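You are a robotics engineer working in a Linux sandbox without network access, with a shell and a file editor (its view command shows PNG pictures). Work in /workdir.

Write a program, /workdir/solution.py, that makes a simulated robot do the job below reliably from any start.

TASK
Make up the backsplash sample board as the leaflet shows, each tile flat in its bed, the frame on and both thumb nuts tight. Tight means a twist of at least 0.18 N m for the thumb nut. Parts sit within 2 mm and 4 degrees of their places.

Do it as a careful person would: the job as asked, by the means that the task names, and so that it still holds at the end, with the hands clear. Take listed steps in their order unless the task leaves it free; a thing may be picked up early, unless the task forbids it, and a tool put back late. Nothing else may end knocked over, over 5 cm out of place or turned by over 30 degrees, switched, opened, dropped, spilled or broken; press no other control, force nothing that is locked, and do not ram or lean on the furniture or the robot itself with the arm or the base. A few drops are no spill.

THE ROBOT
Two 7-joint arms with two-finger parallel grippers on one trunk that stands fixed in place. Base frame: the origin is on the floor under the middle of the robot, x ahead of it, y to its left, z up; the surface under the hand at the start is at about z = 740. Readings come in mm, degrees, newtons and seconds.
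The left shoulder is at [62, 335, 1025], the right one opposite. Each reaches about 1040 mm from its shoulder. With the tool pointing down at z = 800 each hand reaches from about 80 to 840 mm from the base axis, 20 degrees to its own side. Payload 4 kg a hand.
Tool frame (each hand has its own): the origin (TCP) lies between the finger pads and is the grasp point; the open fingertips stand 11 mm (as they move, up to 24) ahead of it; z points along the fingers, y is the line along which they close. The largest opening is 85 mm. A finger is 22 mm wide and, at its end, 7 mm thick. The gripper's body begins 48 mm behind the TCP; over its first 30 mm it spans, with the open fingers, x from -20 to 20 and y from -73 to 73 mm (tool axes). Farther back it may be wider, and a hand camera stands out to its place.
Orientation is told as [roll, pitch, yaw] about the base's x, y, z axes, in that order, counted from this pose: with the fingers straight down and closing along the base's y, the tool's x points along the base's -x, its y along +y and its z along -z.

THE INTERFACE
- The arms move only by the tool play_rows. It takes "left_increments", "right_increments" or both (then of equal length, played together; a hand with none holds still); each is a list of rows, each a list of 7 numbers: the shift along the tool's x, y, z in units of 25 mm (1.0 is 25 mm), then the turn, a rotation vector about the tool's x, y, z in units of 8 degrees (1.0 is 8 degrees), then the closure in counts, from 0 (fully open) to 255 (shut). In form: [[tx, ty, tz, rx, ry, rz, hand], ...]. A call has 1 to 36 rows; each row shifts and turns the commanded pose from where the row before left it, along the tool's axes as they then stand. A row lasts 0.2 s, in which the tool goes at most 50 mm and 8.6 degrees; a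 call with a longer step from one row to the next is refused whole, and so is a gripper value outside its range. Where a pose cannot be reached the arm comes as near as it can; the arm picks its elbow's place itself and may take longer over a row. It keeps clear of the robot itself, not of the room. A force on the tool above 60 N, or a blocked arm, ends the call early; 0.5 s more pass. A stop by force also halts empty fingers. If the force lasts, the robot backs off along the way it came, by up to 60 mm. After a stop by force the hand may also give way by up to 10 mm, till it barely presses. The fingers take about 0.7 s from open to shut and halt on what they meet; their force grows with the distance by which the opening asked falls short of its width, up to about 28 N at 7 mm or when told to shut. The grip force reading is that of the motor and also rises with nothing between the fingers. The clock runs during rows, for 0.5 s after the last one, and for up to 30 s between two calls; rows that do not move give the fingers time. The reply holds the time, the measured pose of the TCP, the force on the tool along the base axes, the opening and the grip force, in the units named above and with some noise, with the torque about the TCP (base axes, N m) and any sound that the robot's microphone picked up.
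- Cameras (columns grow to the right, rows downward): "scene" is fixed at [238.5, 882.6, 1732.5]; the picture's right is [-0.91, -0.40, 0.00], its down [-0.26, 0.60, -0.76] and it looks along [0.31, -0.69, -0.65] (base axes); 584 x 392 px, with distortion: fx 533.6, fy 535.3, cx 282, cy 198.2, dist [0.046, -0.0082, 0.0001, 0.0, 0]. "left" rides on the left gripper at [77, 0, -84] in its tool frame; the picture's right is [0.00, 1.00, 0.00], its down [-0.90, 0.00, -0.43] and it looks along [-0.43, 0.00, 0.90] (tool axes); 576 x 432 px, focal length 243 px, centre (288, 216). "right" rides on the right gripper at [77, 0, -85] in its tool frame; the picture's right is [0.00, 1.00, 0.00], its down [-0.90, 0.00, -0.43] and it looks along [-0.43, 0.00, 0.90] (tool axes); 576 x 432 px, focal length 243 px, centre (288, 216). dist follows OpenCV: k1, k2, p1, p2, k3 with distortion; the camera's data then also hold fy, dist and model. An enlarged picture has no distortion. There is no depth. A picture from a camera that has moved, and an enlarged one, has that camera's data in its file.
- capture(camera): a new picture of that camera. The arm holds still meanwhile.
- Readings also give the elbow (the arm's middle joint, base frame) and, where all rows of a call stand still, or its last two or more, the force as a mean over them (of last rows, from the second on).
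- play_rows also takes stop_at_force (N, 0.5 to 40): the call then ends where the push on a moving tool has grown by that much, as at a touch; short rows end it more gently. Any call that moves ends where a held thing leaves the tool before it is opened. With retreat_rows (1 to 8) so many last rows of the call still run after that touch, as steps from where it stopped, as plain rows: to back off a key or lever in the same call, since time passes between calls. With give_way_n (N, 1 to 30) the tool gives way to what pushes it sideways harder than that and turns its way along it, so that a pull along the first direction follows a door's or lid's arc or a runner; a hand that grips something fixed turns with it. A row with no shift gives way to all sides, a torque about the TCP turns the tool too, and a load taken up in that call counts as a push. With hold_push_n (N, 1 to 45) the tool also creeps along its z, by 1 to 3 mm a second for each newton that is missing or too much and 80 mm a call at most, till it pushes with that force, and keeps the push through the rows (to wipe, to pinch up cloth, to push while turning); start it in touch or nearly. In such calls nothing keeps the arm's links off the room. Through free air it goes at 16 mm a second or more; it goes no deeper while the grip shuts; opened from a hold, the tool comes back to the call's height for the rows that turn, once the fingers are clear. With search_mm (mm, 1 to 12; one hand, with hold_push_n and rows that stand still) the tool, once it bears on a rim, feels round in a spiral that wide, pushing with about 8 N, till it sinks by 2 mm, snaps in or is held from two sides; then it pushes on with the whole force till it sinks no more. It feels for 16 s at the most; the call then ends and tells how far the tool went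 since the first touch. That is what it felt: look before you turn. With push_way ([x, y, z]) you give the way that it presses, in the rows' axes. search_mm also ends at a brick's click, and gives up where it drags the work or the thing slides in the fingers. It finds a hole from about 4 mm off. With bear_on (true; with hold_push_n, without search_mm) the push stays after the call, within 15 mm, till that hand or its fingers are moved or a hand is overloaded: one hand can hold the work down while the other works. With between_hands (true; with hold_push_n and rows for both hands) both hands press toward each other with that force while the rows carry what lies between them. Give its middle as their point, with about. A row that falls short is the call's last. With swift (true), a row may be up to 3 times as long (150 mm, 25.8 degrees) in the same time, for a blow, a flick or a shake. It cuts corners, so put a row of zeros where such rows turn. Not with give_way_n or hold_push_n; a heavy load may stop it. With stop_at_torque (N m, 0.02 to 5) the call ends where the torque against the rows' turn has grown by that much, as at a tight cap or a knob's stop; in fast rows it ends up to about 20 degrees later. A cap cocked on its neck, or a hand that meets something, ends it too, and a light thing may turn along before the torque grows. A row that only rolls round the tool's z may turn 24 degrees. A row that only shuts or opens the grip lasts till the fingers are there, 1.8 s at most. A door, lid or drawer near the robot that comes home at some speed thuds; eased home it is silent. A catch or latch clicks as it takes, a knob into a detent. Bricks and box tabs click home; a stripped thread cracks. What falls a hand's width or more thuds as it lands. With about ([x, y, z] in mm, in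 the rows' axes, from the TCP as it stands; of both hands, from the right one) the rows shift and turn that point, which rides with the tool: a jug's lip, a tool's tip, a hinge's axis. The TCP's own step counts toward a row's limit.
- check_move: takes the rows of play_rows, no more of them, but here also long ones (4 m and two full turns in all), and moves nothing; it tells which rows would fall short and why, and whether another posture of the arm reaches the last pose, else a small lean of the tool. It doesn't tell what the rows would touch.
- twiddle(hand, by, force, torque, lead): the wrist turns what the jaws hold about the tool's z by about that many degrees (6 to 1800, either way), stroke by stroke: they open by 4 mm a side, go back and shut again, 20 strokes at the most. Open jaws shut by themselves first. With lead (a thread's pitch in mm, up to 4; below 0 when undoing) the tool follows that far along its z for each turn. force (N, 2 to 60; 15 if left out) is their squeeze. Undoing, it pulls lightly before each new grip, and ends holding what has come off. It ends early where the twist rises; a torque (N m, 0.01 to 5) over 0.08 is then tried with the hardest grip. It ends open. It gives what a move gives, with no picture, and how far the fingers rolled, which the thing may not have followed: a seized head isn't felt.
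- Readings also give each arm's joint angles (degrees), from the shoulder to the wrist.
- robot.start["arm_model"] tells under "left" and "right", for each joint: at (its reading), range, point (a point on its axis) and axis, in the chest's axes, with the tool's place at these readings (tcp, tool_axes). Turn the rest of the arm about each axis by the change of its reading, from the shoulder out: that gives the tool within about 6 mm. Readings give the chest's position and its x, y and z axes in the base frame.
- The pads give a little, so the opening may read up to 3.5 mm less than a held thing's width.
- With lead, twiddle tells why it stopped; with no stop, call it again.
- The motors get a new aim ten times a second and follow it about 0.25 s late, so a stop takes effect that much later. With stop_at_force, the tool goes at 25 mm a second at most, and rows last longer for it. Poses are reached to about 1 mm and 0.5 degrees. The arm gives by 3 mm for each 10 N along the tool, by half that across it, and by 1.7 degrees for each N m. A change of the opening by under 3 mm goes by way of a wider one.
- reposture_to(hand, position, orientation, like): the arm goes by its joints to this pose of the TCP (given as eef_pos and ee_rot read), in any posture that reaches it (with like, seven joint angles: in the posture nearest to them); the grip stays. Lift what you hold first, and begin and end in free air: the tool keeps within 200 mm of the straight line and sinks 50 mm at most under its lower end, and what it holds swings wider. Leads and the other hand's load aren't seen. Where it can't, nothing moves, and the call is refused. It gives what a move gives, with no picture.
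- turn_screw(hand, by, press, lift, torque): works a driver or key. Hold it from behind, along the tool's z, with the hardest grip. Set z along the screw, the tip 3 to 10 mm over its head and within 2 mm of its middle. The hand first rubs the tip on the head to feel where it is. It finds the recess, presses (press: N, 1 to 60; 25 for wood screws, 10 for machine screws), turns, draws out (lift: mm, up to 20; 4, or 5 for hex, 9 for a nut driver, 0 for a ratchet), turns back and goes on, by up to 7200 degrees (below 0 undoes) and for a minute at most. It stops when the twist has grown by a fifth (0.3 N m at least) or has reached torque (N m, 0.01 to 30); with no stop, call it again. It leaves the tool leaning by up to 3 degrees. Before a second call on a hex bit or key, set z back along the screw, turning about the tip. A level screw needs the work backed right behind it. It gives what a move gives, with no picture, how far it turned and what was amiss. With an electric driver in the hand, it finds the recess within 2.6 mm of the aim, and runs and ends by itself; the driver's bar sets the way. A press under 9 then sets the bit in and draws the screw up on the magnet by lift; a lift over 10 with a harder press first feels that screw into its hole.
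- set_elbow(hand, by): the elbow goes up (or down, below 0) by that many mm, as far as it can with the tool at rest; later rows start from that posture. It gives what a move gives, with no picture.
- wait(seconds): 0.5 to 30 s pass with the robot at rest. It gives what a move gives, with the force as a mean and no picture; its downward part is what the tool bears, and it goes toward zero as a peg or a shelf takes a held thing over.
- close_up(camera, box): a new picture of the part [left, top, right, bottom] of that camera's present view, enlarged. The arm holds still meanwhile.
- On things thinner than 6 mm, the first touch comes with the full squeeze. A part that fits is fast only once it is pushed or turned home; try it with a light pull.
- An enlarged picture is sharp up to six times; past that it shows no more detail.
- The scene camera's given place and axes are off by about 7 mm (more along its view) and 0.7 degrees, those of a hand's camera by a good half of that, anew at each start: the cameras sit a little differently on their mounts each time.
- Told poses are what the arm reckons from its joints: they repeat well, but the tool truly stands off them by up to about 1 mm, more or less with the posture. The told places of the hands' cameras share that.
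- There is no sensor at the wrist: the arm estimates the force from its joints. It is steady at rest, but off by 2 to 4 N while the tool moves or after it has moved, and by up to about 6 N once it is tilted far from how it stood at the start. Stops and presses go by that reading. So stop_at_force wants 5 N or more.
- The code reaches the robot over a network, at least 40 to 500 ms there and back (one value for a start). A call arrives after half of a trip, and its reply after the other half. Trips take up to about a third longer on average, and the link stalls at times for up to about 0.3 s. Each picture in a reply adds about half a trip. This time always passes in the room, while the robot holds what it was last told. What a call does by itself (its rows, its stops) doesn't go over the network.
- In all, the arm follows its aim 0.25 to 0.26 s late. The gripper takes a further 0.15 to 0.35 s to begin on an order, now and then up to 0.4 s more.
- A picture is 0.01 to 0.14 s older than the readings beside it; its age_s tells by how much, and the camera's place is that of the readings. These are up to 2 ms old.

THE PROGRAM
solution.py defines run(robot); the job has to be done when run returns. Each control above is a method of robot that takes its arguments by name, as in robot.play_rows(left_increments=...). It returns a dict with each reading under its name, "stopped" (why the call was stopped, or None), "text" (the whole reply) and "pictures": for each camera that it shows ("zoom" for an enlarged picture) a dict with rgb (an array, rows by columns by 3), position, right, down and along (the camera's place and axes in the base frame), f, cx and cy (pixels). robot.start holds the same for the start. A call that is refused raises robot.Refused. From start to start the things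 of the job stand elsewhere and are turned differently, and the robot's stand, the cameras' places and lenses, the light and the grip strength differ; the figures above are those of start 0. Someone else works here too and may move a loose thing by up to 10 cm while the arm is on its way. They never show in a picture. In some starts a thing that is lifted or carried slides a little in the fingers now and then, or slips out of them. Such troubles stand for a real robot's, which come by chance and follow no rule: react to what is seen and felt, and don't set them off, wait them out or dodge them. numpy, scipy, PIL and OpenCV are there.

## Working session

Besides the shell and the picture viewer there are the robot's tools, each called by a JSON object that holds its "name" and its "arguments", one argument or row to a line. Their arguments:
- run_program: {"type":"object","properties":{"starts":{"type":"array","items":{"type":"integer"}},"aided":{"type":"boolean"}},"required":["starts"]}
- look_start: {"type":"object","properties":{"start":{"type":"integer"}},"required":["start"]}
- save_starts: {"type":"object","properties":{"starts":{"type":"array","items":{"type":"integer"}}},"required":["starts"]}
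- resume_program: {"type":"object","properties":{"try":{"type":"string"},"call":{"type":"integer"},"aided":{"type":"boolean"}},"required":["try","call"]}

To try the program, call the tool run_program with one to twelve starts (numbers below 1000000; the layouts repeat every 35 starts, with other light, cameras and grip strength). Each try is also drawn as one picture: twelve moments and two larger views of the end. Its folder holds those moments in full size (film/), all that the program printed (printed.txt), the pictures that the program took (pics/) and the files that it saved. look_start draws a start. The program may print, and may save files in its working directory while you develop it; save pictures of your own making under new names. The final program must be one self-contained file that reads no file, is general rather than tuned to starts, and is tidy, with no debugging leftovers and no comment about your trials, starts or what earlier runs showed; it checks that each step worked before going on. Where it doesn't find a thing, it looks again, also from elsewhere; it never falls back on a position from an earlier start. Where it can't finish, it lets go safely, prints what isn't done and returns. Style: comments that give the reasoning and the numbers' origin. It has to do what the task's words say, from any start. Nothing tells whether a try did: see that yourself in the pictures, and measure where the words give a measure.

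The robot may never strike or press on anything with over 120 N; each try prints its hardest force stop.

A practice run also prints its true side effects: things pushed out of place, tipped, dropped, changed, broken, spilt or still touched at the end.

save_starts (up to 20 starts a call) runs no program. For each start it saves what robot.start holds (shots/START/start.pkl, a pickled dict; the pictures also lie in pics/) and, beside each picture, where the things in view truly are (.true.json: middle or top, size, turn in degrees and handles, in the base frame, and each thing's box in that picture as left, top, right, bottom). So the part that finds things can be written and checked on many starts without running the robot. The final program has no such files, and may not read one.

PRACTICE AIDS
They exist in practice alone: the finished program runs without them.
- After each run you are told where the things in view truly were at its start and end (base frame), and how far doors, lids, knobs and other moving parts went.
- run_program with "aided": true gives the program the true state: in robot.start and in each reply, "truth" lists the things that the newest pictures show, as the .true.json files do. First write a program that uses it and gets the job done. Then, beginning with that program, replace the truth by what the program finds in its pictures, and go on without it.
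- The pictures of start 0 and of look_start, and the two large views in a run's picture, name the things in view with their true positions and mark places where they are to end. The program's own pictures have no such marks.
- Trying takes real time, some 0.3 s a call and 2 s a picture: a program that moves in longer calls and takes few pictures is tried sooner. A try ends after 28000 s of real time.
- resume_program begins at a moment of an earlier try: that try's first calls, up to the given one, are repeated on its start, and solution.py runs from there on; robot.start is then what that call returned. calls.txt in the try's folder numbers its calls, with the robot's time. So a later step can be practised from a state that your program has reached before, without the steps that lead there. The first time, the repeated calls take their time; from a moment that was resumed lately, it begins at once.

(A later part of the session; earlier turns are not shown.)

```bash
cd /workdir; sed -n 1,380p src/f_job.py
```

```text
# ---------------------------------------------------------------- the job

TRAVEL = TABLE + 110  # TCP height at which the empty fingers clear the rack at the table's end (73 mm)
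HEADROOM = 10.0       # between a carried part and what it passes over
# How far the fingertips reach down a part's side: to just above the table, for a nut to well above the frame.
GRIP_DEPTHS = {"frame": 7.5, "nut": 9.5}
TILE_GRIP_DEPTH = 8.5
# How a part may lie in the fingers, as shifts and turns about the grip, each with the spread round it:
# as it was gripped, and slid downwards.
IN_HAND = {"frame": [((0, 0, -0.5, 0, 0, 0), (1.5, 1.2, 2.5, 2.5, 1, 0.7)), ((0, 0, -4, 0, 0, 0), (2, 1.2, 3, 4, 3, 1))],
           "nut": [((0, 0, -0.5, 0, 0, 0), (2, 1, 2, 1, 2, 0)), ((0, 0, -4, 0, 0, 0), (4, 1, 4, 2, 10, 0))],
           "tile": [((0, 0, -0.8, 0, 0, 0), (1.5, 1.2, 2.2, 1, 1.5, 0.8)), ((0, 0, -4, 0, 0, 0), (4, 1.2, 5, 2, 8, 1))]}
SHUT = 255
TIGHT = 0.3                # N m: the 0.18 asked for, and a margin for the arm's rough estimate
PITCH = 1.0                # of the M6 studs
MOST_TROUBLES, MOST_ACTIONS = 24, 140


def name_of(step):
    return f"{step[0]} at ({step[1]:g}, {step[2]:g})" if step != FRAME_STEP else "frame"


def spiral(middle, width, rocking):
    """Level tool poses that circle out to this width and return, rocking by so many degrees."""
    return [Pose(middle.p + heading(36 * k) * min(0.15 * k, width), rot_z(rocking * np.sin(0.9 * k)) @ middle.R)
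            for k in range(26)] + [middle]


class Job:
    def __init__(self, robot):
        self.robot = robot
        self.left, self.right = self.hands = [Hand(robot, "left"), Hand(robot, "right")]
        self.failures = (Trouble, robot.Refused)
        self.layout = Layout(self.hands)
        self.working = None    # the hand that is over the table; the other one is parked
        self.surveys = 0
        self.doubts = []
        self.astray = []       # parts that have dropped or were not laid well, at their last known poses
        self.done = []
        self.set_down = None   # the part that is at its place but not yet checked
        self.rechecks = []     # steps whose part was found almost home after a mishap
        self.tight = False     # whether the nut in work has taken the full twist

    @property
    def board(self):
        return self.layout.board

    def home(self, step):
        return self.board.pose @ home_of(step)

    @property
    def ahead(self):
        return [step for step in STEPS if step not in self.done]

    def takers(self, kind):
        """The hands that reach the place where the next part of this kind is to go."""
        return self.layout.reaching(self.home(next(step for step in self.ahead if step[0] == kind)).p)

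    # ------------------------------------------------------------ getting about

    def rise(self, hand):
        if hand.aim.p[2] < TRAVEL:
            hand.go(hand.aim.at(TRAVEL), step=25)

    def park(self, hand):
        """Out to the hand's own side, in a posture that leaves the wrist its whole window."""
        self.rise(hand)
        rest = Pose([480, hand.side * 520, 1000], tool_axes(180))
        if hand is self.working:
            hand.go(Pose(rest.p, tool_axes(np.clip(yaw_and_lean(hand.aim.R)[0], 120, 240))))
            self.working = None
        hand.unwind(rest)

    def travel(self, hand, goal, opening=None):
        """Up, across and down."""
        if self.working not in (hand, None):
            self.park(self.working)
        self.working = hand
        self.rise(hand)
        if opening is not None:
            hand.closure = min(SHUT, counts(opening))
        hand.go(*([goal.at(TRAVEL)] if goal.p[2] < TRAVEL else []), goal)

    def over(self, hand, point, z, yaw, back=0.0):
        """An upright pose over a point, drawn in towards the shoulder as far as the reach at that height asks."""
        out = at_height(point - hand.shoulder, 0)
        return Pose(at_height(point - unit(out) * (back + max(0.0, np.linalg.norm(out) - 650)), z), tool_axes(yaw))

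    # ------------------------------------------------------------ looking

    def sweep(self):
        """Five overlapping pictures of the table; from one survey to the next they are taken from other places."""
        aside = (0, -70, 50)[self.surveys % 3]
        rounds = [(self.left, (-40, 240, 520)), (self.right, (-340, -650))]
        views = []
        for hand, places in sorted(rounds, key=lambda pair: pair[0] is not self.working):
            for y in np.add(places, aside):
                # At yaw 90 the camera is 77 mm to the right of the fingers; the lean turns it to the table's middle.
                self.travel(hand, Pose([675, y + 77, 1090], tool_axes(90, [0, -18, 0])), opening=85)
                views.append((hand, hand.look([[x, y + dy, TABLE] for x in (440, 1010) for dy in (-110, 300)])))
        return views

    def seek(self, lost, others):
        """Look closely, from two sides, for a part that has dropped."""
        hand = self.layout.reaching(lost.pose.p)[0]
        views = []
        for yaw in np.array([180, 250 if self.surveys % 2 else 110]):
            # The camera comes to stand nearly over the spot.
            self.travel(hand, self.over(hand, lost.pose.p + 50 * heading(yaw), TABLE + 190, yaw), opening=85)
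            views.append(hand.look(Thing("near", lost.pose.at(TABLE), lost.size + 160).outline()))
        return find_dropped(views, lost, others, self.doubts)

    def survey(self):
        """Find the board and the loose parts afresh."""
        layout = self.layout
        if not self.surveys:
            for hand in self.hands:
                self.park(hand)
        known, kinds = [], [step[0] for step in self.ahead]
        for lost in self.astray:
            others = [part for part in layout.parts if part not in self.astray] + known
            found = lost.kind in kinds and self.seek(lost, others + [Thing(step[0], self.home(step)) for step in self.done])
            if found:
                lost.pose = found.pose
                known.append(lost)
                kinds.remove(lost.kind)
        self.astray = [lost for lost in self.astray if not (lost in known and lost.on_table)]
        taken = self.sweep()
        self.surveys += 1
        views = [view for _, view in taken]
        # Nobody turns the board round, so once it is known only nearby yaws are tried.
        yaws = np.arange(-42, 43, 3) + self.board.pose.yaw if self.board else range(0, 360, 3)
        shape = board_shape(self.done)
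        score, pose = Plan(views, TABLE + shape.points[shape.on_top, 2].mean()).candidates(shape, yaws, 1)[0]
        if score < 0.5:
            raise Trouble("the board is not in sight")
        layout.board = Thing("board", pose.at(TABLE))
        for hand in self.hands:
            if hand.mount is MOUNT:
                self.calibrate(hand)
        for hand, view in taken:
            view.camera = view.tool @ hand.mount
        layout.parts, top = find_parts(views, self.board, kinds, known, layout.known_ground(), self.doubts)
        layout.add_table(top)

    def calibrate(self, hand):
        """The camera sits some millimetres off its given place; views of the ribs at three turns tell where."""
        views = []
        for yaw, back, height in ((90, 0, 170), (180, 0, 170), (270, 60, 210)):
            self.travel(hand, self.over(hand, self.board.pose.p, TABLE + height, yaw, back))
            views.append(hand.look())
        hand.mount, self.board.pose = fit_mount(views, self.board.pose)

    def measure_board(self, hand, views, spread, loose=()):
        """Fit the board's pose. While ribs show, height and tilt are left free, to take up the camera's last error."""
        blocks = list(loose)
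        for part in self.layout.parts:
            blocks += [] if part.on_table else part_blocks(part.kind, part.pose, 2)
        if hand.load:
            blocks += part_blocks(hand.load.kind, hand.pose @ hand.held, 1)
        step = self.ahead[0]
        spreads = (spread, spread, 0 if step == FRAME_STEP else 2, 0.3, 0.3, spread / 2)
        fit = locate(views, self.board.pose.at(TABLE - 0.3), board_shape(self.done), spreads, blocks)
        if fit.support < 0.45 or fit.count < 15:
            raise Trouble("the board is not where it was")
        if self.done and step in BEDS:
            # Laid tiles may lie anywhere within their play, so the ribs have the last word.
            fit = refine(views, fit.pose, board_shape(self.done, True), (0.25, 0.25, 0.4, 0.1, 0.1, 0.15), blocks)
        place = fit.pose @ home_of(step)
        self.board.pose = flat(place.p, place.yaw) @ home_of(step).inverse()

    def measure_load(self, hand, view):
        """Fit the part's pose in the fingers: as it was gripped, unless the edges clearly show that it has moved."""
        kind = hand.load.kind
        grip = Pose(hand.gripped.inverse()([0, 0, tip_reach(hand.opening) - 3]))
        shape = SHAPES[kind].about(grip.p)
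        fits = [locate([view], (view.tool @ hand.gripped @ grip).nudged(np.array(move, float)), shape, spread, held=True)
                for move, spread in IN_HAND.get(kind, IN_HAND["tile"])]
        fit = max(fits, key=lambda fit: fit.merit * (1.15 if fit is fits[0] else 1.0))
        if fit.support < 0.4:
            raise Trouble(f"the {kind} cannot be made out in the fingers")
        hand.held = view.tool.inverse() @ fit.pose @ grip.inverse()
        return fit

    def examine(self, hand, part):
        """A close look at a loose part from where the hand is: at first as lying flat on the table, then as leaning."""
        view = hand.look(np.r_[part.outline(15), part.outline(15, part.height)])
        turn = {"nut": 0, "frame": 4}.get(part.kind, 9)
        fit = locate([view], flat(at_height(part.pose.p, TABLE), part.pose.yaw), SHAPES[part.kind], (10, 10, 2, 0.4, 0.4, turn))
        pose = flat(at_height(fit.pose.p, TABLE), fit.pose.yaw)
        if fit.support < 0.75 or not part.on_table:
            leaning = locate_leaning([view], part, 8)
            if leaning.merit > 1.2 * fit.merit and not Thing(part.kind, leaning.pose).on_table:
                fit, pose = leaning, leaning.pose
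        if fit.support < 0.55:
            self.doubts.append(Thing(part.kind, part.pose))
            raise Trouble(f"the {part.kind} is not where it was seen")
        part.pose = pose

    # ------------------------------------------------------------ handling one part

    def close_on(self, hand, kind, width):
        hand.grip(SHUT)
        self.check_grip(hand, kind, width)

    @staticmethod
    def check_grip(hand, kind, width):
        # The pads give by up to 3.5 mm.
        if not width - 5 < hand.opening < width + 3:
            raise Trouble(f"the {kind} is not in the fingers")

    def pick(self, hand, part, grip, yaw=None):
        """Grip a part, square to its face; yaw tells which way round the wrist is to be."""
        def tool():
            place = part.pose @ grip
            return Pose(place.p, place.turned(180 * (abs(wrap(place.yaw - yaw)) > 90)).R @ TOOL_DOWN)

        yaw = yaw or wrist_yaws((part.pose @ grip).yaw)[0]
        above = Pose(tool().p + UP * (110 if part.kind == "frame" else 65), tool_axes(yaw))
        self.travel(hand, above, opening=part.width + 2 * SPARE)
        self.examine(hand, part)
        if part.kind == "nut":
            # A nut is round, so its axes are taken to be those of the grip.
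            part.pose, grip = part.pose @ grip, Pose([0, 0, 0])
        goal, tip, normal = tool(), tip_reach(hand.opening), part.pose.R[:, 2]
        depth = GRIP_DEPTHS.get(part.kind, TILE_GRIP_DEPTH)
        final = goal.shifted(normal * (part.height - depth + tip_reach(part.width)))
        hand.go(final.shifted(15 * normal), step=20)
        hand.settle(final.shifted(15 * normal), 0.5)
        if part.on_table:
            # The fingertips feel for the table, so that the grip gets its true depth.
            clear = hand.feel(TABLE + tip - 7, expected=TABLE + tip + 2.5) and hand.tips < TABLE + 3
            part.pose = part.pose.at(hand.tips if clear else TABLE)
            final = final.raised(part.pose.p[2] - TABLE)
        else:
            # What the part has dropped on may stop the fingers early; a grip 3 mm deep is the least that holds.
            hand.feel(final.p[2], along=normal)
            short = (hand.pose.p - final.p) @ normal
            clear, final = short < depth - 3, final.shifted((short + 0.3) * normal)
        if not clear:
            self.layout.cramped.append(goal.p)
            raise Trouble(f"the fingers did not come down beside the {part.kind}")
        hand.play([hand.aim.shifted(normal * ((final.p - hand.aim.p) @ normal))])
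        hand.settle(final, 0.4, 2)
        self.close_on(hand, part.kind, part.width)
        hand.load = part
        hand.gripped = hand.held = final.at(hand.pose.p[2]).inverse() @ part.pose
        self.layout.parts.remove(part)
        self.astray = [lost for lost in self.astray if lost.kind != part.kind or gap_xy(lost.pose.p, part.pose.p) > 100]

    def tool_for(self, hand, place):
        """The tool pose that puts the load at place, either way round, with the least turn that the arm allows."""
        def cost(tool):
            yaw = yaw_and_lean(tool.R)[0]
            return (abs(yaw - yaw_and_lean(hand.aim.R)[0]) + 50 * max(0.0, abs(yaw - 180) - WINDOW)
                    + 50 * max(0.0, gap_xy(tool.p, hand.shoulder) - REACH))

        if hand.load.kind == "nut":
            place = flat(place.p, (hand.aim @ hand.held).yaw)
        return min((place.turned(turn) @ hand.held.inverse() for turn in (0, 180)), key=cost)

    def ground_under(self, load):
        """The height of what lies under a carried part or close to it; on the table that may be a nut."""
        deck = home_of(STEPS[-1]).p[2] if FRAME_STEP in self.done else BEARER
        obstacles = [(self.board, TABLE + deck)] + [(part, part.top) for part in self.layout.parts]
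        for step in STEPS[-2:]:
            obstacles.append((Thing("stud", self.home(step), SIZES["nut"] if step in self.done else (6, 6)), TABLE + STUD + 2))
        reach = Thing("reach", load.pose, load.size + [0, 2 * FINGER_THICK])
        return max([TABLE + HEIGHTS["nut"]] + [top for thing, top in obstacles if reach.gap(thing) < 10])

    def route(self, hand, stops):
        """The rows that lead through these tool poses, each no higher than what the load passes asks."""
        kind = hand.load.kind
        way = stops[:1] + [pose for a, b in zip(stops, stops[1:])
                           for pose in hand.waypoints(a, b, 20, 5 if kind == "frame" else 7, ease=False)]
        loads = [Thing(kind, pose @ hand.held) for pose in way]
        lifts = [self.ground_under(load) + HEADROOM - load.outline()[:, 2].min() for load in loads]
        # Heights are reached a row early and left a row late, at 8 mm a row.
        rows, heights = np.arange(len(way)), np.array([pose.p[2] for pose in way]) + lifts
        return [pose.at((heights - 8 * np.maximum(np.abs(rows - row) - 1, 0)).max()) for row, pose in enumerate(way)]

    def carry(self, hand, goal):
        """Bring the tool over goal by a low way, round the studs if it can: a load that slips has a short fall."""
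        kind, start = hand.load.kind, hand.aim
        if kind == "frame":
            # The frame swings wide as it turns, so it first comes away from the leaflet.
            ways = [self.route(hand, [start, start.shifted([min(0.0, goal.p[0] - start.p[0]), 0, 0]), goal])]
        else:
            ways = [self.route(hand, [start, goal])]
            straight, aside = hand.waypoints(start, goal, 5, ease=False), np.cross(unit(goal.p - start.p), UP)
            bends = [straight[len(straight) * share // 4].shifted(aside * by) for share in (1, 2, 3) for by in (-80, -40, 40, 80)]
            ways += [self.route(hand, [start, bend, goal]) for bend in bends
                     if in_reach(hand, bend.p) and self.layout.room[cell_of(bend.p)] > 25]
        way = min(ways, key=lambda way: sum((pose @ hand.held).p[2] - TABLE for pose in way))
        hand.go(way[0].at(max(way[0].p[2], start.p[2] + 5)), step=10)
        self.check_grip(hand, kind, hand.load.width)
        # The first and the last step are taken in halves, to spare the grip.
        halves = [a.nudged(a.offset_to(b) / 2) for a, b in ((hand.aim, way[1]), way[-2:])]
        hand.follow(halves[:1] + way[1:-1] + halves[1:] + way[-1:])
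        self.check_grip(hand, kind, hand.load.width)

    def release(self, hand):
        hand.grip(max(0, counts(hand.opening + 2 * SPARE)))
        hand.load = None
        hand.go(hand.aim.raised(45), step=15)

    def lower(self, hand, place):
        """Carry the load to place and set it down by feel; tells whether it got all the way down."""
        goal = self.tool_for(hand, place)
        self.carry(hand, goal)
        hand.feel(goal.p[2] - 5, expected=goal.p[2] + 3, step=3)
        self.check_grip(hand, hand.load.kind, hand.load.width)
        # A part that has slid in the fingers meets the table early, but by less than a tile's thickness.
        return hand.pose.p[2] < goal.p[2] + 8

    def transfer(self, hand, part, place):
        """Carry a part to another place on the table."""
        self.pick(hand, part, self.layout.free_grips(part, hand)[0])
        if not self.lower(hand, place):
            raise Trouble(f"something lies where the {part.kind} was to go")
        lying = hand.pose @ hand.held
        part.pose = flat(at_height(lying.p, TABLE), lying.yaw)
        self.release(hand)
        self.layout.parts.append(part)

    def slide(self, hand, part, shift):
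        """Draw a part over the table, under the shut fingertips."""
        goal = part.pose.p + shift
        back = [0, 0, -100 if part.kind == "frame" else -60, 0, 0, 0]
        self.travel(hand, pressing_pose(hand, part).nudged(back), opening=85)
        self.examine(hand, part)
        tool, shift = pressing_pose(hand, part), at_height(goal - part.pose.p, 0)
        hand.grip(SHUT)
        hand.go(tool.raised(10), step=15)
        if not hand.feel(tool.p[2] - 10, expected=tool.p[2] + 3):
            raise Trouble(f"the fingers did not meet the {part.kind}")
        # The outstretched arm yields 1 mm to 1.5 N, so this presses with some 9 N; rubber grips better than the table.
        start = hand.aim.at(hand.pose.p[2] - 6)
        hand.follow([start] + hand.waypoints(start, start.shifted(shift), 6))
        hand.go(tool.shifted(shift).raised(15), step=15)
        hand.closure = 0
        hand.go(tool.shifted(shift).nudged(back), step=15)
        part.pose = part.pose.shifted(shift)
        self.examine(hand, part)

    # ------------------------------------------------------------ making room and bringing things within reach

    def hand_over(self, part, hands):
        """The first hand puts a part where the others reach it too."""
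        place, blockers = self.layout.plan_place(part, hands, hands, [])
        if blockers:
            return self.clear_away(blockers, [Thing(part.kind, place, part.size + 10)])
        self.transfer(hands[0], part, place)

    def drag(self, part, keep_clear, depth=0):
        """Slide a part that lies too far or too cramped to be gripped."""
        takers = self.layout.reaching(part.pose.p) if part.kind == "frame" else self.takers(part.kind)
        try:
            hand, shift, blockers = self.layout.plan_slide(part, takers, keep_clear)
        except Trouble:
            self.doubts.append(part)
            raise
        if blockers:
            return self.clear_away(blockers, keep_clear + swept(part, shift), depth + 1)
        self.slide(hand, part, shift)

    def clear_away(self, blockers, keep_clear, depth=0):
        """Take one of the parts that lie in the way out of it, which may first need room made for it."""
        if depth > 4:
            raise Trouble("the parts are in each other's way")
        options = []
        for part in (part for part in blockers if part.kind != "frame"):
            for hand in self.layout.able(part):
                with suppress(Trouble):
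                    takers = self.takers(part.kind)
                    place, others = self.layout.plan_place(part, [hand], takers, keep_clear)
                    options.append((len(others), hand not in takers, hand, part, place, others))
        if not options:
```

```bash
cd /workdir; sed -n 380,740p src/f_job.py
```

```text
        if not options:
            return self.drag(blockers[0], keep_clear, depth)
        _, _, hand, part, place, others = min(options, key=lambda option: option[:2])
        if others:
            return self.clear_away(others, keep_clear + [Thing(part.kind, place, part.size + 10)], depth + 1)
        self.transfer(hand, part, place)

    def pull_board(self, shift):
        """Slide the board by the frame if that is on, by a bearer while the beds are empty, or else by a stud."""
        if FRAME_STEP in self.done:
            grips, width, tips, most = grips_on("frame"), BAR_WIDTH, BEARER + 1.5, 120
        elif self.done:
            # The board swivels about a stud, so it goes only a short way before the next look.
            grips, width, tips, most = [flat([x, 0, 0], 90) for x in (STUD_X, -STUD_X)], 6, BEARER + 2, 30
        else:
            grips, width, tips, most = [flat([x, y, 0], 90) for x in (STUD_X, -STUD_X) for y in (0, 35, -35)], 26, RIB + 0.8, 80
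        shift = shift * min(1.0, most / np.linalg.norm(shift))

        def cost(choice):
            """A pull in line with the middle, and from ahead of it, turns the board least."""
            hand, grip = choice
            point, lever = self.board.pose(grip.p), self.board.pose.R @ grip.p
            return (abs(np.cross(lever, unit(shift))[2]) - 0.3 * lever @ unit(shift)
                    + 1000 * (not in_reach(hand, point)) + 1000 * (not in_reach(hand, point + shift)))

        hand, grip = min(((hand, grip) for hand in self.hands for grip in grips), key=cost)
        if cost((hand, grip)) > 500:
            raise Trouble("the board cannot be reached")

        def tool():
            place = self.board.pose @ grip
            return Pose(at_height(place.p, TABLE + tips + tip_reach(width)), tool_axes(wrist_yaws(place.yaw)[0]))

        self.travel(hand, tool().at(TRAVEL), opening=width + 2 * SPARE + 2)
        self.measure_board(hand, [hand.look()], 10)
        goal = tool()
        hand.go(goal.raised(12), step=15)
        if hand.feel(goal.p[2]):
            hand.go(hand.aim.raised(0.8))
        self.close_on(hand, "board", width)
        stopped = hand.play(hand.waypoints(hand.aim, hand.aim.shifted(shift), 5))
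        hand.aim = hand.pose
        self.release(hand)
        if stopped:
            raise Trouble(f"the {hand.name} arm {stopped}")
        self.survey()

    # ------------------------------------------------------------ the leaflet's steps

    def hover(self, hand, step, height):
        """Hold the load at this height over its place and look at both. Returns the tool pose that puts it home.

        Load and board are measured with the same camera, so that errors of the arm and the camera cancel.
        """
        kind, goal = hand.load.kind, self.tool_for(hand, self.home(step))
        # The load is looked at while it is still out of line, so that its edges cannot be mistaken for the board's.
        if kind == "frame":
            self.carry(hand, goal.nudged([-30, 0, 0, 0, 0, 0]))
        else:
            self.carry(hand, Pose(goal.p, rot_z(np.copysign(20, 180 - yaw_and_lean(goal.R)[0])) @ goal.R))
        load = Thing(kind, hand.pose @ hand.held)
        self.measure_load(hand, hand.look(np.r_[load.outline(10, -8), load.outline(10, load.height)]))
        for _ in range(3):
            hand.go(self.tool_for(hand, self.home(step).raised(height)), step=10)
            bed = Thing(kind, self.home(step))
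            self.measure_board(hand, [hand.look()] + ([hand.look(bed.outline(20))] if step in BEDS else []), 8)
            # If much is left to correct, the correction is checked by another look.
            if np.abs(hand.aim.offset_to(self.tool_for(hand, self.home(step).raised(height)))).max() < 3:
                break
        self.check_grip(hand, kind, load.width)
        return self.tool_for(hand, self.home(step))

    def leave(self, hand, step):
        """From here on the load is no longer carried, but waits at its place to be checked."""
        self.set_down, hand.load = hand.load, None
        self.set_down.pose = self.home(step)

    def lay_tile(self, hand, step):
        goal = self.hover(hand, step, THICK + 7)
        # The joints are too narrow for a finger: the tips stay just above the neighbours and the tile drops home.
        tips = min(goal([x, 0, tip_reach(hand.opening)])[2] for x in (-FINGER_WIDTH / 2, FINGER_WIDTH / 2))
        goal = goal.raised(max(0.0, self.home(step).p[2] + THICK + 0.5 - tips))
        hand.go(goal, step=3)
        hand.settle(goal, 0.15, 10)
        self.leave(hand, step)
        self.release(hand)

    def press(self, hand, point, yaw, above=10):
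        """Touch a point with the shut fingertips; returns the height at which they bear."""
        tool = Pose(point + UP * tip_reach(0), tool_axes(yaw))
        hand.closure = SHUT
        hand.go(tool.at(max(hand.aim.p[2], tool.p[2] + above)), tool.raised(above), step=15)
        hand.feel(tool.p[2] - 7, expected=tool.p[2] + 1.5)
        return hand.tips

    def rub(self, hand, tile, home, width):
        """Draw the tile under the fingertips to its bed, then round in a spiral, so that it drops in."""
        middle = hand.aim.shifted(at_height(home.p - tile.p, 0))
        middle = Pose(middle.p, rot_z(wrap(home.yaw - tile.yaw, 180)) @ middle.R)
        rows = hand.waypoints(hand.aim, middle, 1.5, 2, ease=False) + spiral(middle, width, 1.5)
        hand.play(rows[:36], hold_push_n=7)
        hand.aim = hand.pose

    def check_tile(self, step):
        """Look at the tile and press on both its ends; if it rides on a rib or a neighbour, rub it in."""
        kind, shape, lying = step[0], SHAPES[step[0]], self.set_down.pose
        hands = self.layout.reaching(self.home(step).p)
        hand = self.working if self.working in hands else hands[0]
        yaw = min(wrist_yaws(self.board.pose.yaw), key=lambda yaw: abs(yaw - yaw_and_lean(hand.aim.R)[0]))
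        for attempt in range(5):
            stand = Pose(self.home(step).p + UP * 80, tool_axes(yaw))
            if hand is self.working and gap_xy(hand.aim.p, stand.p) < 50:
                hand.go(hand.aim.raised(15), step=15)
                hand.closure = counts(60)
                hand.go(stand, step=25)
            else:
                self.travel(hand, stand, opening=60)
            views = [hand.look(), hand.look(Thing(kind, self.home(step)).outline(16, THICK))]
            self.measure_board(hand, views, 6, part_blocks(kind, lying, 2))
            home = self.home(step)
            seated = locate(views[1:], home, shape, (0.8, 0.8, 0.5, 0.3, 0.3, 0.8))
            free = max((locate(views[1:], start, shape, (6, 6, 5, 12, 7, 7)) for start in (home.raised(2), lying)),
                       key=lambda fit: fit.merit)
            if seated.support > 0.6 and seated.count > 0.85 * free.count:
                ends = home([[x * (SIZES[kind][0] - FINGER_WIDTH - 4) / 2, 0, THICK] for x in (1, -1)])
                rises = [self.press(hand, end, yaw) - (TABLE + FLOOR + THICK) for end in ends]
                # Seated tiles read within 0.8 mm. On a rib, at least one of these points stands 2.5 mm high.
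                if np.abs(rises).max() < 1.5:
                    return hand.go(hand.aim.raised(40), step=20)
                if min(rises) < -3:
                    raise Trouble(f"the {kind} does not fill its bed")
            if free.support < 0.55:
                raise Trouble(f"the {kind} is not at its bed")
            self.set_down.pose = lying = free.pose
            if self.press(hand, lying([0, 0, THICK]), yaw + wrap(lying.yaw - yaw, 180)) < TABLE + FLOOR + THICK - 3:
                raise Trouble(f"the {kind}'s bed is empty")
            # The arm lags 1 to 2 mm behind its aim against the friction, so the spiral is wider than the play.
            self.rub(hand, lying, home, 2.5 + 0.4 * attempt)
        raise Trouble(f"the {kind} does not go down in its bed")

    def frame_grip(self, frame, hand):
        """A grip and tool yaw with which the hand can both pick up the frame and put it on."""
        for grip in self.layout.free_grips(frame, hand):
            for yaw in wrist_yaws(frame.pose.yaw):
                for turn in (0, 180):
                    place = self.home(FRAME_STEP) @ flat([0, 0, 0], turn)
                    if in_reach(hand, place(grip.p)) and abs(wrap(yaw + place.yaw - frame.pose.yaw - 180)) <= WINDOW:
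                        return grip, yaw
        return None

    def on_studs(self, frame):
        """Whether both holes of a frame at this pose are past the studs' pointed ends."""
        holes = np.abs((self.board.pose.inverse() @ frame)([[STUD_X, 0, 0], [-STUD_X, 0, 0]]))
        return holes[:, 2].max() < STUD - 5 and gap_xy(holes, [STUD_X, 0, 0]).max() < 6

    def put_frame(self, hand, step):
        tips = STUD - BEARER
        goal = self.hover(hand, step, tips + 8)
        hand.go(goal.raised(tips + 2), step=4)
        hand.settle(goal.raised(tips + 2), 0.2, 6)
        # With the frame resting lightly on the studs' pointed ends, a small spiral lets each hole find its stud.
        low = hand.aim.raised(-6)
        hand.follow(hand.waypoints(hand.aim, low, 2, ease=False) + spiral(low, 2.5, 0.8))
        hand.feel(goal.p[2] - 2)
        self.check_grip(hand, "frame", BAR_WIDTH)
        self.leave(hand, step)
        self.release(hand)

    def check_frame(self, step):
        """See that the frame lies on its bearers, and press it down where it has caught on a stud."""
        frame, home = self.set_down, self.home(step)
        for _ in range(4):
            hand = self.working or self.layout.reaching(home.p)[0]
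            self.travel(hand, self.over(hand, home.p, TABLE + 170, 180), opening=85)
            views = [hand.look()]
            fit = max((locate(views, start, SHAPES["frame"], (4, 4, 5, 3, 2, 2)) for start in (home.raised(2), frame.pose)),
                      key=lambda fit: fit.merit)
            if fit.support < 0.65 or not self.on_studs(fit.pose):
                raise Trouble("the frame is not on the studs")
            frame.pose = fit.pose
            spots = fit.pose([[x, y, frame.height] for x in (-100, 0, 100) for y in (BAR_Y, -BAR_Y)])
            rises = spots[:, 2] - home.p[2] - frame.height
            if rises.max() < 2.5:
                return
            reached = [any(in_reach(hand, spot) for hand in self.hands) for spot in spots]
            spot = spots[np.where(reached, rises, -np.inf).argmax()]
            hand = self.layout.reaching(spot)[0]
            self.travel(hand, Pose(at_height(spot, TRAVEL), tool_axes(180)), opening=0)
            self.press(hand, spot, 180)
            hand.feel(TABLE + BEARER + frame.height + tip_reach(0) - 3)
        raise Trouble("the frame does not go down on its bearers")

    def put_nut(self, hand, step):
        self.tight = False
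        tip = STUD - home_of(step).p[2]
        for _ in range(3):
            goal = self.hover(hand, step, tip + 7).raised(tip)
            hand.go(goal.raised(2), step=4)
            hand.settle(goal.raised(2), 0.25, 6)
            hand.feel(goal.p[2] - 12, step=1)
            # On the stud's pointed end the nut sinks some 4 mm before the thread stops it.
            if hand.pose.p[2] > goal.p[2] - 2:
                hand.play([hand.aim] * 3, hold_push_n=8, search_mm=3)
                hand.aim = hand.pose
            self.check_grip(hand, "nut", hand.load.width)
            if hand.pose.p[2] < goal.p[2] - 2:
                self.leave(hand, step)
                return self.screw(hand)
        raise Trouble("the nut does not go on the stud")

    def screw(self, hand):
        """Run the nut in the jaws down: some 7 turns, of which a call makes up to 3."""
        for _ in range(6):
            hand.reading = self.robot.twiddle(hand=hand.name, by=1800, force=15, torque=TIGHT, lead=PITCH)
            stopped = hand.reading["stopped"]
            if stopped:
                self.tight = "rose to the torque" in stopped
                break
        hand.aim, hand.closure = hand.pose, counts(40)
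        hand.go(hand.aim.raised(45), step=12)

    def check_nut(self, step):
        """A nut is done when it has taken the twist and is seen to lie on the frame; a cocked one stops higher."""
        hand = self.layout.reaching(self.home(step).p)[0]
        hand = self.working if self.working in self.layout.reaching(self.home(step).p) else hand
        for _ in range(3):
            self.travel(hand, Pose(self.home(step).p + UP * 70, tool_axes(180)), opening=40)
            nut = Thing("nut", self.home(step))
            views = [hand.look(), hand.look(np.r_[nut.outline(12), nut.outline(12, 26)])]
            self.measure_board(hand, views[:1], 8, part_blocks("nut", self.home(step).raised(5), 6))
            fit = locate(views[1:], self.home(step).raised(4), SHAPES["nut"], (1, 1, 8, 4, 4, 0))
            if fit.support < 0.5:
                raise Trouble("the nut is not on the stud")
            rise = fit.pose.p[2] - self.home(step).p[2]
            if self.tight and rise < 2:
                return
            goal = Pose(self.home(step).p + UP * (max(rise, 0) + nut.height - GRIP_DEPTHS["nut"] + tip_reach(26)), tool_axes(180))
            hand.go(goal.raised(12), step=15)
            hand.settle(goal.raised(12))
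            hand.feel(goal.p[2])
            if self.tight:
                hand.reading = self.robot.twiddle(hand=hand.name, by=-360, force=25, lead=-PITCH)
            self.screw(hand)
        raise Trouble("the nut does not run down")

    # ------------------------------------------------------------ the loop

    def advance(self, step):
        """Do the one thing that the step needs next."""
        kind, layout = step[0], self.layout
        put, check = {"frame": (self.put_frame, self.check_frame),
                      "nut": (self.put_nut, self.check_nut)}.get(kind, (self.lay_tile, self.check_tile))
        if self.set_down:
            check(step)
            self.done.append(step)
            self.astray = [lost for lost in self.astray if lost is not self.set_down]
            kinds = [ahead[0] for ahead in self.ahead]
            layout.parts = [part for part in layout.parts if part is not self.set_down and part.kind in kinds]
            self.set_down = None
            return
        strays = [part for part in layout.parts if not part.on_table and part.kind != kind]
        if strays:
            return self.clear_away(strays, [])
        # The studs need not be within reach until the frame is on and the table has emptied.
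        shift, blockers = layout.plan_board([ahead for ahead in self.ahead if (ahead[0] == "nut") == (kind == "nut")])
        if blockers:
            return self.clear_away(blockers, swept(self.board, shift))
        if shift is not None:
            return self.pull_board(shift)
        parts = [part for part in layout.parts if part.kind == kind]
        if not parts:
            raise Trouble(f"no {kind} is in sight")
        if kind == "frame":
            part, hand = parts[0], self.layout.reaching(parts[0].pose.p)[0]
            grip = self.frame_grip(part, hand)
            if not grip:
                return self.drag(part, [])
        else:
            takers = self.layout.reaching(self.home(step).p)
            # Of like parts, one that has dropped on the board comes first, then the one that is easiest to get.
            part = min(parts, key=lambda part: (part.on_table, not self.layout.able(part), not set(self.layout.able(part)) & set(takers),
                                                gap_xy(part.pose.p, self.board.pose.p)))
            able = self.layout.able(part)
            if not able:
                return self.drag(part, [])
            if not set(able) & set(takers):
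                return self.hand_over(part, able + takers)
            hand = next(hand for hand in takers if hand in able)
            grip = (min(layout.free_grips(part, hand), key=lambda grip: abs(wrap((part.pose @ grip).yaw, 180))),)
        self.pick(hand, part, *grip)
        put(hand, step)

    def let_go(self):
        """Put what is held back where it came from, or note where it fell, and lift the hand off the work."""
        hand = self.working
        if hand is None:
            return
        hand.aim, part = hand.pose, hand.load
        if part:
            with suppress(*self.failures):
                self.check_grip(hand, part.kind, part.width)
                try:
                    self.lower(hand, part.pose)
                except self.failures:
                    self.check_grip(hand, part.kind, part.width)
                    hand.feel(TABLE + tip_reach(hand.opening))
            part.pose = hand.pose @ hand.held
            self.astray.append(part)
        self.release(hand)

    def recover(self):
        """Let go and look again. A part that has fallen almost home is checked there, and not picked up again."""
        if self.set_down and self.set_down not in self.astray:
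            self.astray.append(self.set_down)
        self.set_down = None
        self.let_go()
        self.survey()
        step = self.ahead[0]
        for part in self.layout.parts:
            if part.kind == step[0] and self.rechecks.count(step) < 2 and self.almost_home(part, step):
                self.rechecks.append(step)
                self.set_down = part

    def almost_home(self, part, step):
        if step == FRAME_STEP:
            return self.on_studs(part.pose)
        x, y, _ = np.abs(self.home(step).inverse()(part.pose.p))
        if part.kind == "nut":
            return max(x, y) < 3
        # A tile that lies along its bed with its middle in it can be drawn home.
        return x < 0.4 * part.size[0] and y < 7 and abs(wrap(part.pose.yaw - self.board.pose.yaw, 180)) < 10

    def run(self):
        troubles, unsure = 0, True
        for _ in range(MOST_ACTIONS):
            if not self.ahead or troubles >= MOST_TROUBLES:
                break
            try:
                if unsure:
                    self.recover()
                    unsure = False
                self.advance(self.ahead[0])
            except self.failures as trouble:
                print(f"Working on the {name_of(self.ahead[0])}: {trouble}. Looking again.")
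                troubles, unsure = troubles + 1, True
        with suppress(*self.failures):
            self.let_go()
        with suppress(*self.failures):
            self.park(self.working or self.left)
        if self.ahead:
            print("Not done: " + "; ".join(name_of(step) for step in self.ahead))
        else:
            print("The board is made up: ten tiles, the frame, both nuts tight.")


def run(robot):
    Job(robot).run()
```

```bash
cd /workdir; cat src/dev.py; cat ed.py; cat tl.py; cat sv.py; cat t9.py
```

```text
# ======== development only: logging wrappers
import pickle, time, traceback, functools
LOG = open('log.txt', 'w')
np.set_printoptions(suppress=True, linewidth=220)
DEV = dict(t=0, call=0, n=0, job=None, truth=None, ctx=[], views=[])
def log(*a): print(f"[{DEV['call']} {DEV['t']:.0f}s]" + ' ' * len(DEV['ctx']), *a, file=LOG, flush=True)
def P(p): return f'{np.round(p.p,1).tolist()} y{p.yaw:.1f} t{p.tilt:.1f}'
def show(x):
    if isinstance(x, Hand): return x.name
    if isinstance(x, Thing): return f'{x.kind}@{np.round(x.pose.p).astype(int).tolist()}/{x.pose.yaw:.0f}'
    if isinstance(x, Pose): return P(x)
    if isinstance(x, View): return f'v{x.n}'
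    if isinstance(x, Block): return 'b'
    if isinstance(x, np.ndarray): return str(np.round(x, 1).tolist())
    if isinstance(x, (list, tuple)): return '[' + ','.join(show(v) for v in x[:4]) + ('..' if len(x) > 4 else '') + ']'
    if isinstance(x, float): return f'{x:.2f}'
    return str(x)
class Spy:
    def __init__(s, r): s.r = r; s.Refused = r.Refused; s.start = r.start
    def __getattr__(s, k):
        def f(**kw):
            out = getattr(s.r, k)(**kw); DEV['call'] += 1; DEV['t'] = out.get('time', DEV['t'])
            if 'truth' in out and k in ('capture', 'close_up'): DEV['truth'] = out['truth']
            extra = [l for l in out['text'].split('\n') if not l.startswith(('left_', 'right_', 'chest', 'time', 'stopped in', 'left joints', 'right joints'))] if k in ('play_rows', 'twiddle') else []
            if k == 'twiddle' or extra or (out.get('stopped') and 'changed by as much' not in out['stopped']):
                h = DEV['job'].working; n = h.name if h else 'left'
                log('!', k, out[n + '_eef_pos'], out[n + '_opening'], (out.get('stopped') or '')[:150], ' | '.join(extra)[:250])
            return out
        return f
def trace(cls, name, after=None):
    f = getattr(cls, name)
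    def g(*a, **k):
        if after is None: log('>', name, *[show(x) for x in a[1:]])
        DEV['ctx'].append(name)
        try: r = f(*a, **k)
        except Trouble as t:
            if not hasattr(t, 'said'): t.said = 1; log('TROUBLE', t)
            raise
        finally: DEV['ctx'].pop()
        if after: after(r, *a)
        return r
    setattr(cls, name, g)
for n in 'survey pick transfer slide pull_board lay_tile check_tile put_frame check_frame put_nut check_nut screw let_go'.split(): trace(Job, n)
trace(Job, 'survey', lambda r, j: log('found', show(j.board), *[show(p) for p in j.layout.parts]))
trace(Job, 'calibrate', lambda r, j, h: log('mount', h.name, np.round(MOUNT.offset_to(h.mount), 2), P(j.board.pose)))
trace(Job, 'press', lambda r, j, h, *a: log('press', round(r - 764, 2)))
trace(Job, 'pick', lambda r, j, h, p, *a: log('picked ground', round(p.pose.p[2] - 740, 2), 'o', h.opening, 'held', np.round(h.held.p, 2), 'j', h.reading[h.name + '_joint angles']))
trace(Hand, "settle", lambda r, h, goal, *a: a and a[0] < .3 and log("settled", np.round(goal.offset_to(h.pose), 2)))
trace(Job, "seek", lambda r, j, lost, *a: log("seek", show(lost), "->", r and P(r.pose), [(t["centre"], t["yaw"], t["tilt"]) for t in DEV["truth"] or [] if gap_xy(t["centre"], lost.pose.p) < 90 and t["size"][0] == lost.size[0]]))
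trace(Hand, 'feel', lambda r, h, lowest, *a: DEV['ctx'][-1] in ('put_frame', 'put_nut', 'slide', 'pull_board', 'transfer') and log('feel', r, round(h.pose.p[2] - lowest, 1)))
_look = Hand.look
def look(h, *a):
    v = _look(h, *a); v.n = DEV['n']; DEV['n'] += 1; j = DEV['job']; T = lambda p: p and (p.p, p.R)
    d = dict(tag='/'.join(DEV['ctx']), hand=h.name, rgb=v.rgb, f=v.f, centre=v.centre, tool=T(v.tool), camera=T(v.camera), opening=v.opening, truth=DEV['truth'],
             board=T(j.board and j.board.pose), done=list(j.done), load=h.load and h.load.kind, held=T(h.held), gripped=T(h.gripped), call=DEV['call'])
    d['rgb'] = cv2.imencode('.png', d['rgb'])[1]
    pickle.dump(d, open('views.pk', 'ab'))
    return v
Hand.look = look
_locate = locate
def locate(views, pose, shape, spread, blocks=(), held=False):
    f = _locate(views, pose, shape, spread, blocks, held)
    name = [k for k, s in SHAPES.items() if s.halves is shape.halves] or ['board']
    if not {'calibrate', 'seek', 'lean', 'measure_load'} & set(DEV['ctx']):
        log('fit', name[0], 'H' if held else '', show(views), spread[0], np.round(pose.offset_to(f.pose), 2), f's{f.support:.2f} n{f.count}')
    return f
def note_truth(r, j, step):
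    if DEV['truth']:
        h = j.home(step).p; t = min([t for t in DEV['truth'] if 'board' not in t['name'] and ('frame' in t['name']) == (step[0] == 'frame')], key=lambda t: gap_xy(t['centre'], h))
        log('TRUTH', step, t['foot_top_z'], t['tilt'], np.round(np.array(t['centre'][:2]) - h[:2], 1))
for n in ('check_tile', 'check_frame', 'check_nut'): trace(Job, n, note_truth)
trace(Job, 'measure_load', lambda r, j, h, v: log('load', show(v), h.load.kind, np.round(h.gripped.offset_to(h.held), 2), f's{r.support:.2f} n{r.count}'))
import random
INJECT = 0
_carry, _follow = Job.carry, Hand.follow
def carry(j, h, place):
    DEV['inject'] = random.random() < INJECT and 'let_go' not in DEV['ctx']; DEV['carrying'] = 1
    try: _carry(j, h, place)
    finally: DEV['inject'] = False
def follow(h, poses):
    if DEV.get('inject') and len(poses) > 8:
        DEV['inject'] = False; k = random.randrange(1, len(poses) - 3); way = [h.aim] + poses[:k + 3][-36:]
        rows = [np.r_[q[:3] / 25, q[3:] / 8].tolist() + [255] for q in (a.offset_to(b) for a, b in zip(way, way[1:]))]
        for r in rows[-4:]: r[6] = counts(h.opening + 6)
        h.reading = h.robot.play_rows(**{h.name + '_increments': rows}); h.aim = way[-1]; h.grip(255)
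        log('INJECT drop', h.load.kind, P(h.pose @ h.held)); raise Trouble('injected drop')
    _follow(h, poses)
Job.carry, Hand.follow = carry, follow
def run(robot):
    DEV['job'] = job = Job(Spy(robot)); t0 = time.process_time()
    try: job.run()
    except Exception: log(traceback.format_exc()); print('CRASH', traceback.format_exc()[-400:])
    log('END cpu', round(time.process_time() - t0))
_lean = locate_leaning
def locate_leaning(views, thing, reach):
    DEV['ctx'].append('lean'); f = _lean(views, thing, reach); DEV['ctx'].pop()
    log('lean', show(views), show(thing), P(f.pose), f's{f.support:.2f} n{f.count}'); return f
def sub(path, pairs):
    s=open(path).read()
    for a,b in pairs:
        if isinstance(a,tuple):
            i=s.index(a[0]); j=s.index(a[1],i) if a[1] else len(s); s=s[:i]+b+s[j:]
        else:
            assert s.count(a)==1,(a,s.count(a)); s=s.replace(a,b)
    open(path,'w').write(s)
# dev loader
import glob,pickle,json,sys,time,itertools
for f in sorted(glob.glob('/workdir/src/[a-z]_*.py')): exec(compile(open(f).read(),f,'exec'))
def mkview(d,mount=None):
    tool=Pose(*d['tool']); m=mount or (tool.inverse()@Pose(*d['camera']))
    v=View(dict(rgb=d['rgb'],f=d['f'],cx=d['centre'][0]+.5,cy=d['centre'][1]+.5),tool,m,d['opening']); v.tag=d['tag']; v.d=d
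    return v
def load(run,mount=None): return [mkview(d,mount) for d in pickle.load(open(glob.glob(f'/workdir/runs/{run}/views.pkl')[0],'rb'))]
def canvas(v,k=2): return cv2.resize(v.rgb[:,:,::-1],None,fx=k,fy=k,interpolation=cv2.INTER_CUBIC)
def dl(im,v,a,b,col,k=2):
    u=(v.project(np.array([a,b]))+.5)*k-.5
    if abs(u).max()<1e4: cv2.line(im,tuple(int(x*16) for x in u[0]),tuple(int(x*16) for x in u[1]),col,1,cv2.LINE_AA,4)
def dshape(im,v,pose,sh,col=(0,0,255),k=2):
    for p,h in zip(sh.points,sh.halves): dl(im,v,pose(p-h*.5),pose(p+h*.5),col,k)
def dblock(im,v,b,col=(0,255,0),k=2):
    for s in itertools.product((1,-1),repeat=3):
        for i in range(3):
            if s[i]>0:
                t=np.array(s);t[i]=-1;dl(im,v,b.pose(b.half*s),b.pose(b.half*t),col,k)
def tile_ims(ims,cols,out):
    ims=list(ims)
    while len(ims)%cols: ims.append(ims[0]*0)
    cv2.imwrite(out,np.vstack([np.hstack(ims[i:i+cols]) for i in range(0,len(ims),cols)]))
def P(p): return f'{np.round(p.p,2).tolist()} yaw {p.yaw:.2f} tilt {p.tilt:.2f}'
np.set_printoptions(suppress=True,linewidth=200)
S11=(2,5,8,14,20,26,27,31,34,56)
def truth11(s): return pickle.load(open(f'runs/011_start{s}/truth.pkl','rb'))
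def tp(t): return flat([*t['centre'][:2],t['foot_top_z'][0]],t['yaw'])
def S(f,ref): return f'{np.round(ref.offset_to(f.pose),2)} s{f.support:.2f} n{f.count}'
def resid(v,pose,sh,bl=(),held=False,reach=.6,key=None):
    p=Profiles(v,pose,sh,reach,bl,held);o,w=p.peaks(reach);o=o/p.scale;out={}
    for k in np.flatnonzero(w>.3):
        i=p.index[k];out.setdefault(key(sh.points[i],sh.outs[i],p.crease[k]),[]).append(o[k])
    return {k:(len(x),round(float(np.median(x)),2)) for k,x in sorted(out.items())}
def load11(s):
    M=pickle.load(open('mounts11.pkl','rb'));V=load(f'011_start{s}')
    for v in V: v.camera=v.tool@Pose(*M[s,v.d['hand']])
    return V
def loadpk(run):
    V=[];f=open(glob.glob(f'/workdir/runs/{run}/views.pk')[0],'rb')
    while True:
        try: d=pickle.load(f)
        except EOFError: return V
        d['rgb']=cv2.imdecode(d['rgb'],1);v=mkview(d);v.n=len(V);V.append(v)
def sheet(V,idx,out='pics/s.png',cols=3,k=1):
    ims=[]
    for i in idx:
        im=cv2.resize(canvas(V[i],k),(576*k,432*k));cv2.putText(im,f'v{i} {V[i].tag}',(4,16),0,.5,(0,255,255));ims.append(im)
    tile_ims(ims,cols,out)
from tl import *
V=loadpk(sys.argv[1]);idx=[int(a) for a in sys.argv[2:]];sheet(V,idx,cols=3 if len(idx)>4 else 2)
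from tl import *
import lay
class FakeHand:
    def __init__(s,n): s.name=n;s.side=1 if n=='left' else -1;s.shoulder=np.array([62,335*s.side,1025.]);s.load=None
def kind_of(t,seen):
    n=t['name'];l=t['size'][0]
    if 'trav' in n: return 'travertine'
    for k in('frame','nut','board','slate','marble'):
        if k in n: return k
    if 'glass' in n: return {40:'short black',64:'medium amber'}.get(l) or ('long amber' if 'long amber' not in seen else 'long black')
class Mock(Job):
    def __init__(s,T,rng):
        s.left,s.right=s.hands=[FakeHand('left'),FakeHand('right')];s.layout=Layout(s.hands);s.done=[];s.set_down=None;s.astray=[];s.doubts=[];s.acts=[];s.moved=np.zeros(3)
        ks=[];s.rng=rng
        for t in T:
            k=kind_of(t,ks);ks.append(k)
            if k=='board': s.layout.board=Thing(k,tp(t))
            elif k: s.layout.parts.append(Thing(k,tp(t).shifted(np.r_[rng.normal(0,1.2,2),0])))
        if int(sys.argv[1])>=1000:
            old=list(s.layout.parts); ys=[p.pose.p[1] for p in old if p.kind not in('frame','nut')]; xs=min(p.outline()[:,0].min() for p in old+[s.board])
            sh=np.r_[0,rng.uniform(-40,40),0]
            for p in old+[s.board]: p.pose=p.pose.shifted(sh)
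            new=[p for p in old if p.kind in('frame','nut')]
            for p in old:
                if p in new: continue
                for _ in range(3000):
                    p.pose=flat([rng.triangular(520,560,950),rng.uniform(min(ys)-30,s.board.pose.p[1]+50)+sh[1],740],rng.uniform(0,180))
                    if p.outline()[:,0].min()>max(xs,510) and all(p.gap(q)>18 for q in new+[s.board]) and not(p.pose.p[0]>800 and abs(p.pose.p[1]-s.board.pose.p[1])<230): break
                new.append(p)
        need=[st[0] for st in STEPS]
        for p in s.layout.parts: need.remove(p.kind)
        s.missing=need
        pts=np.concatenate([t.outline(-12) for t in s.layout.parts+[s.board]])
        X,Y=(CORNER+CELL*np.stack(np.indices(CELLS),-1)).transpose(2,0,1)
        front=546 if pts[:,0].min()>545 else 496
        s.layout.add_table((X>front)&(Y>pts[:,1].min())&(Y<pts[:,1].max())&~((X>s.board.outline()[:,0].max()+25)&(X>815)&(abs(Y-s.board.pose.p[1])<200)))
    def pick(s,h,p,g,yaw=None): assert in_reach(h,p.pose(g.p),-1); s.layout.parts.remove(p); s.acts.append(h.name[0].upper()+(f'[{g.p[0]:.0f}]' if g.p[0] else ''))
    def transfer(s,hand,part,place): s.acts.append('e' if s.ctx!='h' else 'h'); part.pose=place.shifted(np.r_[s.rng.normal(0,1,2),0])
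    def hand_over(s,part,hands): s.ctx='h'; Job.hand_over(s,part,hands)
    def slide(s,hand,part,sh): s.acts.append(f'd({part.kind[:2]}{np.linalg.norm(sh):.0f})'); part.pose=flat(part.pose.p+sh+np.r_[s.rng.normal(0,1.5,2),0],part.pose.yaw+s.rng.normal(0,1 if part.kind=='frame' else 4))
    def clear_away(s,b,kc,depth=0):
        if sys.argv[2:]: print(depth,[(p.kind,p.pose.p[:2].round(),len(s.layout.able(p))) for p in b],[(z.kind,z.pose.p[:2].round()) for z in kc[-1:]])
        s.ctx='e'; Job.clear_away(s,b,kc,depth)
    def pull_board(s,sh): s.acts.append(f'B{sh[:2].astype(int).tolist()}'); s.board.pose=flat(s.board.pose.p+sh+np.r_[s.rng.normal(0,2,2),0],s.board.pose.yaw+s.rng.normal(0,2)); s.moved+=sh; s.acts.append(f'o{-5-s.layout.edge_room(s.board,(0,0,0)):.0f} ')
    lay_tile=put_frame=put_nut=lambda s,h,st:setattr(s,'set_down',Thing(st[0],s.home(st)))
    check_tile=check_frame=check_nut=lambda s,st:None
for n in (map(int,sys.argv[2:]) if sys.argv[2:] else range(35)):
    t0=time.time();m=Mock(lay.things(n),np.random.default_rng(n+int(sys.argv[1])))
    try:
        for i in range(100):
            ahead=[st for st in STEPS if st not in m.done]
            if not ahead: break
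            if ahead[0][0] in m.missing and not [p for p in m.layout.parts if p.kind==ahead[0][0]] and not m.set_down: m.done.append(ahead[0]);m.acts.append('-');continue
            m.advance(ahead[0])
        else: m.acts.append('LOOP')
    except Trouble as t: m.acts.append(f'TROUBLE {t}')
    print(n,''.join(m.acts),round(np.linalg.norm(m.moved)),f'{time.time()-t0:.1f}s')
```

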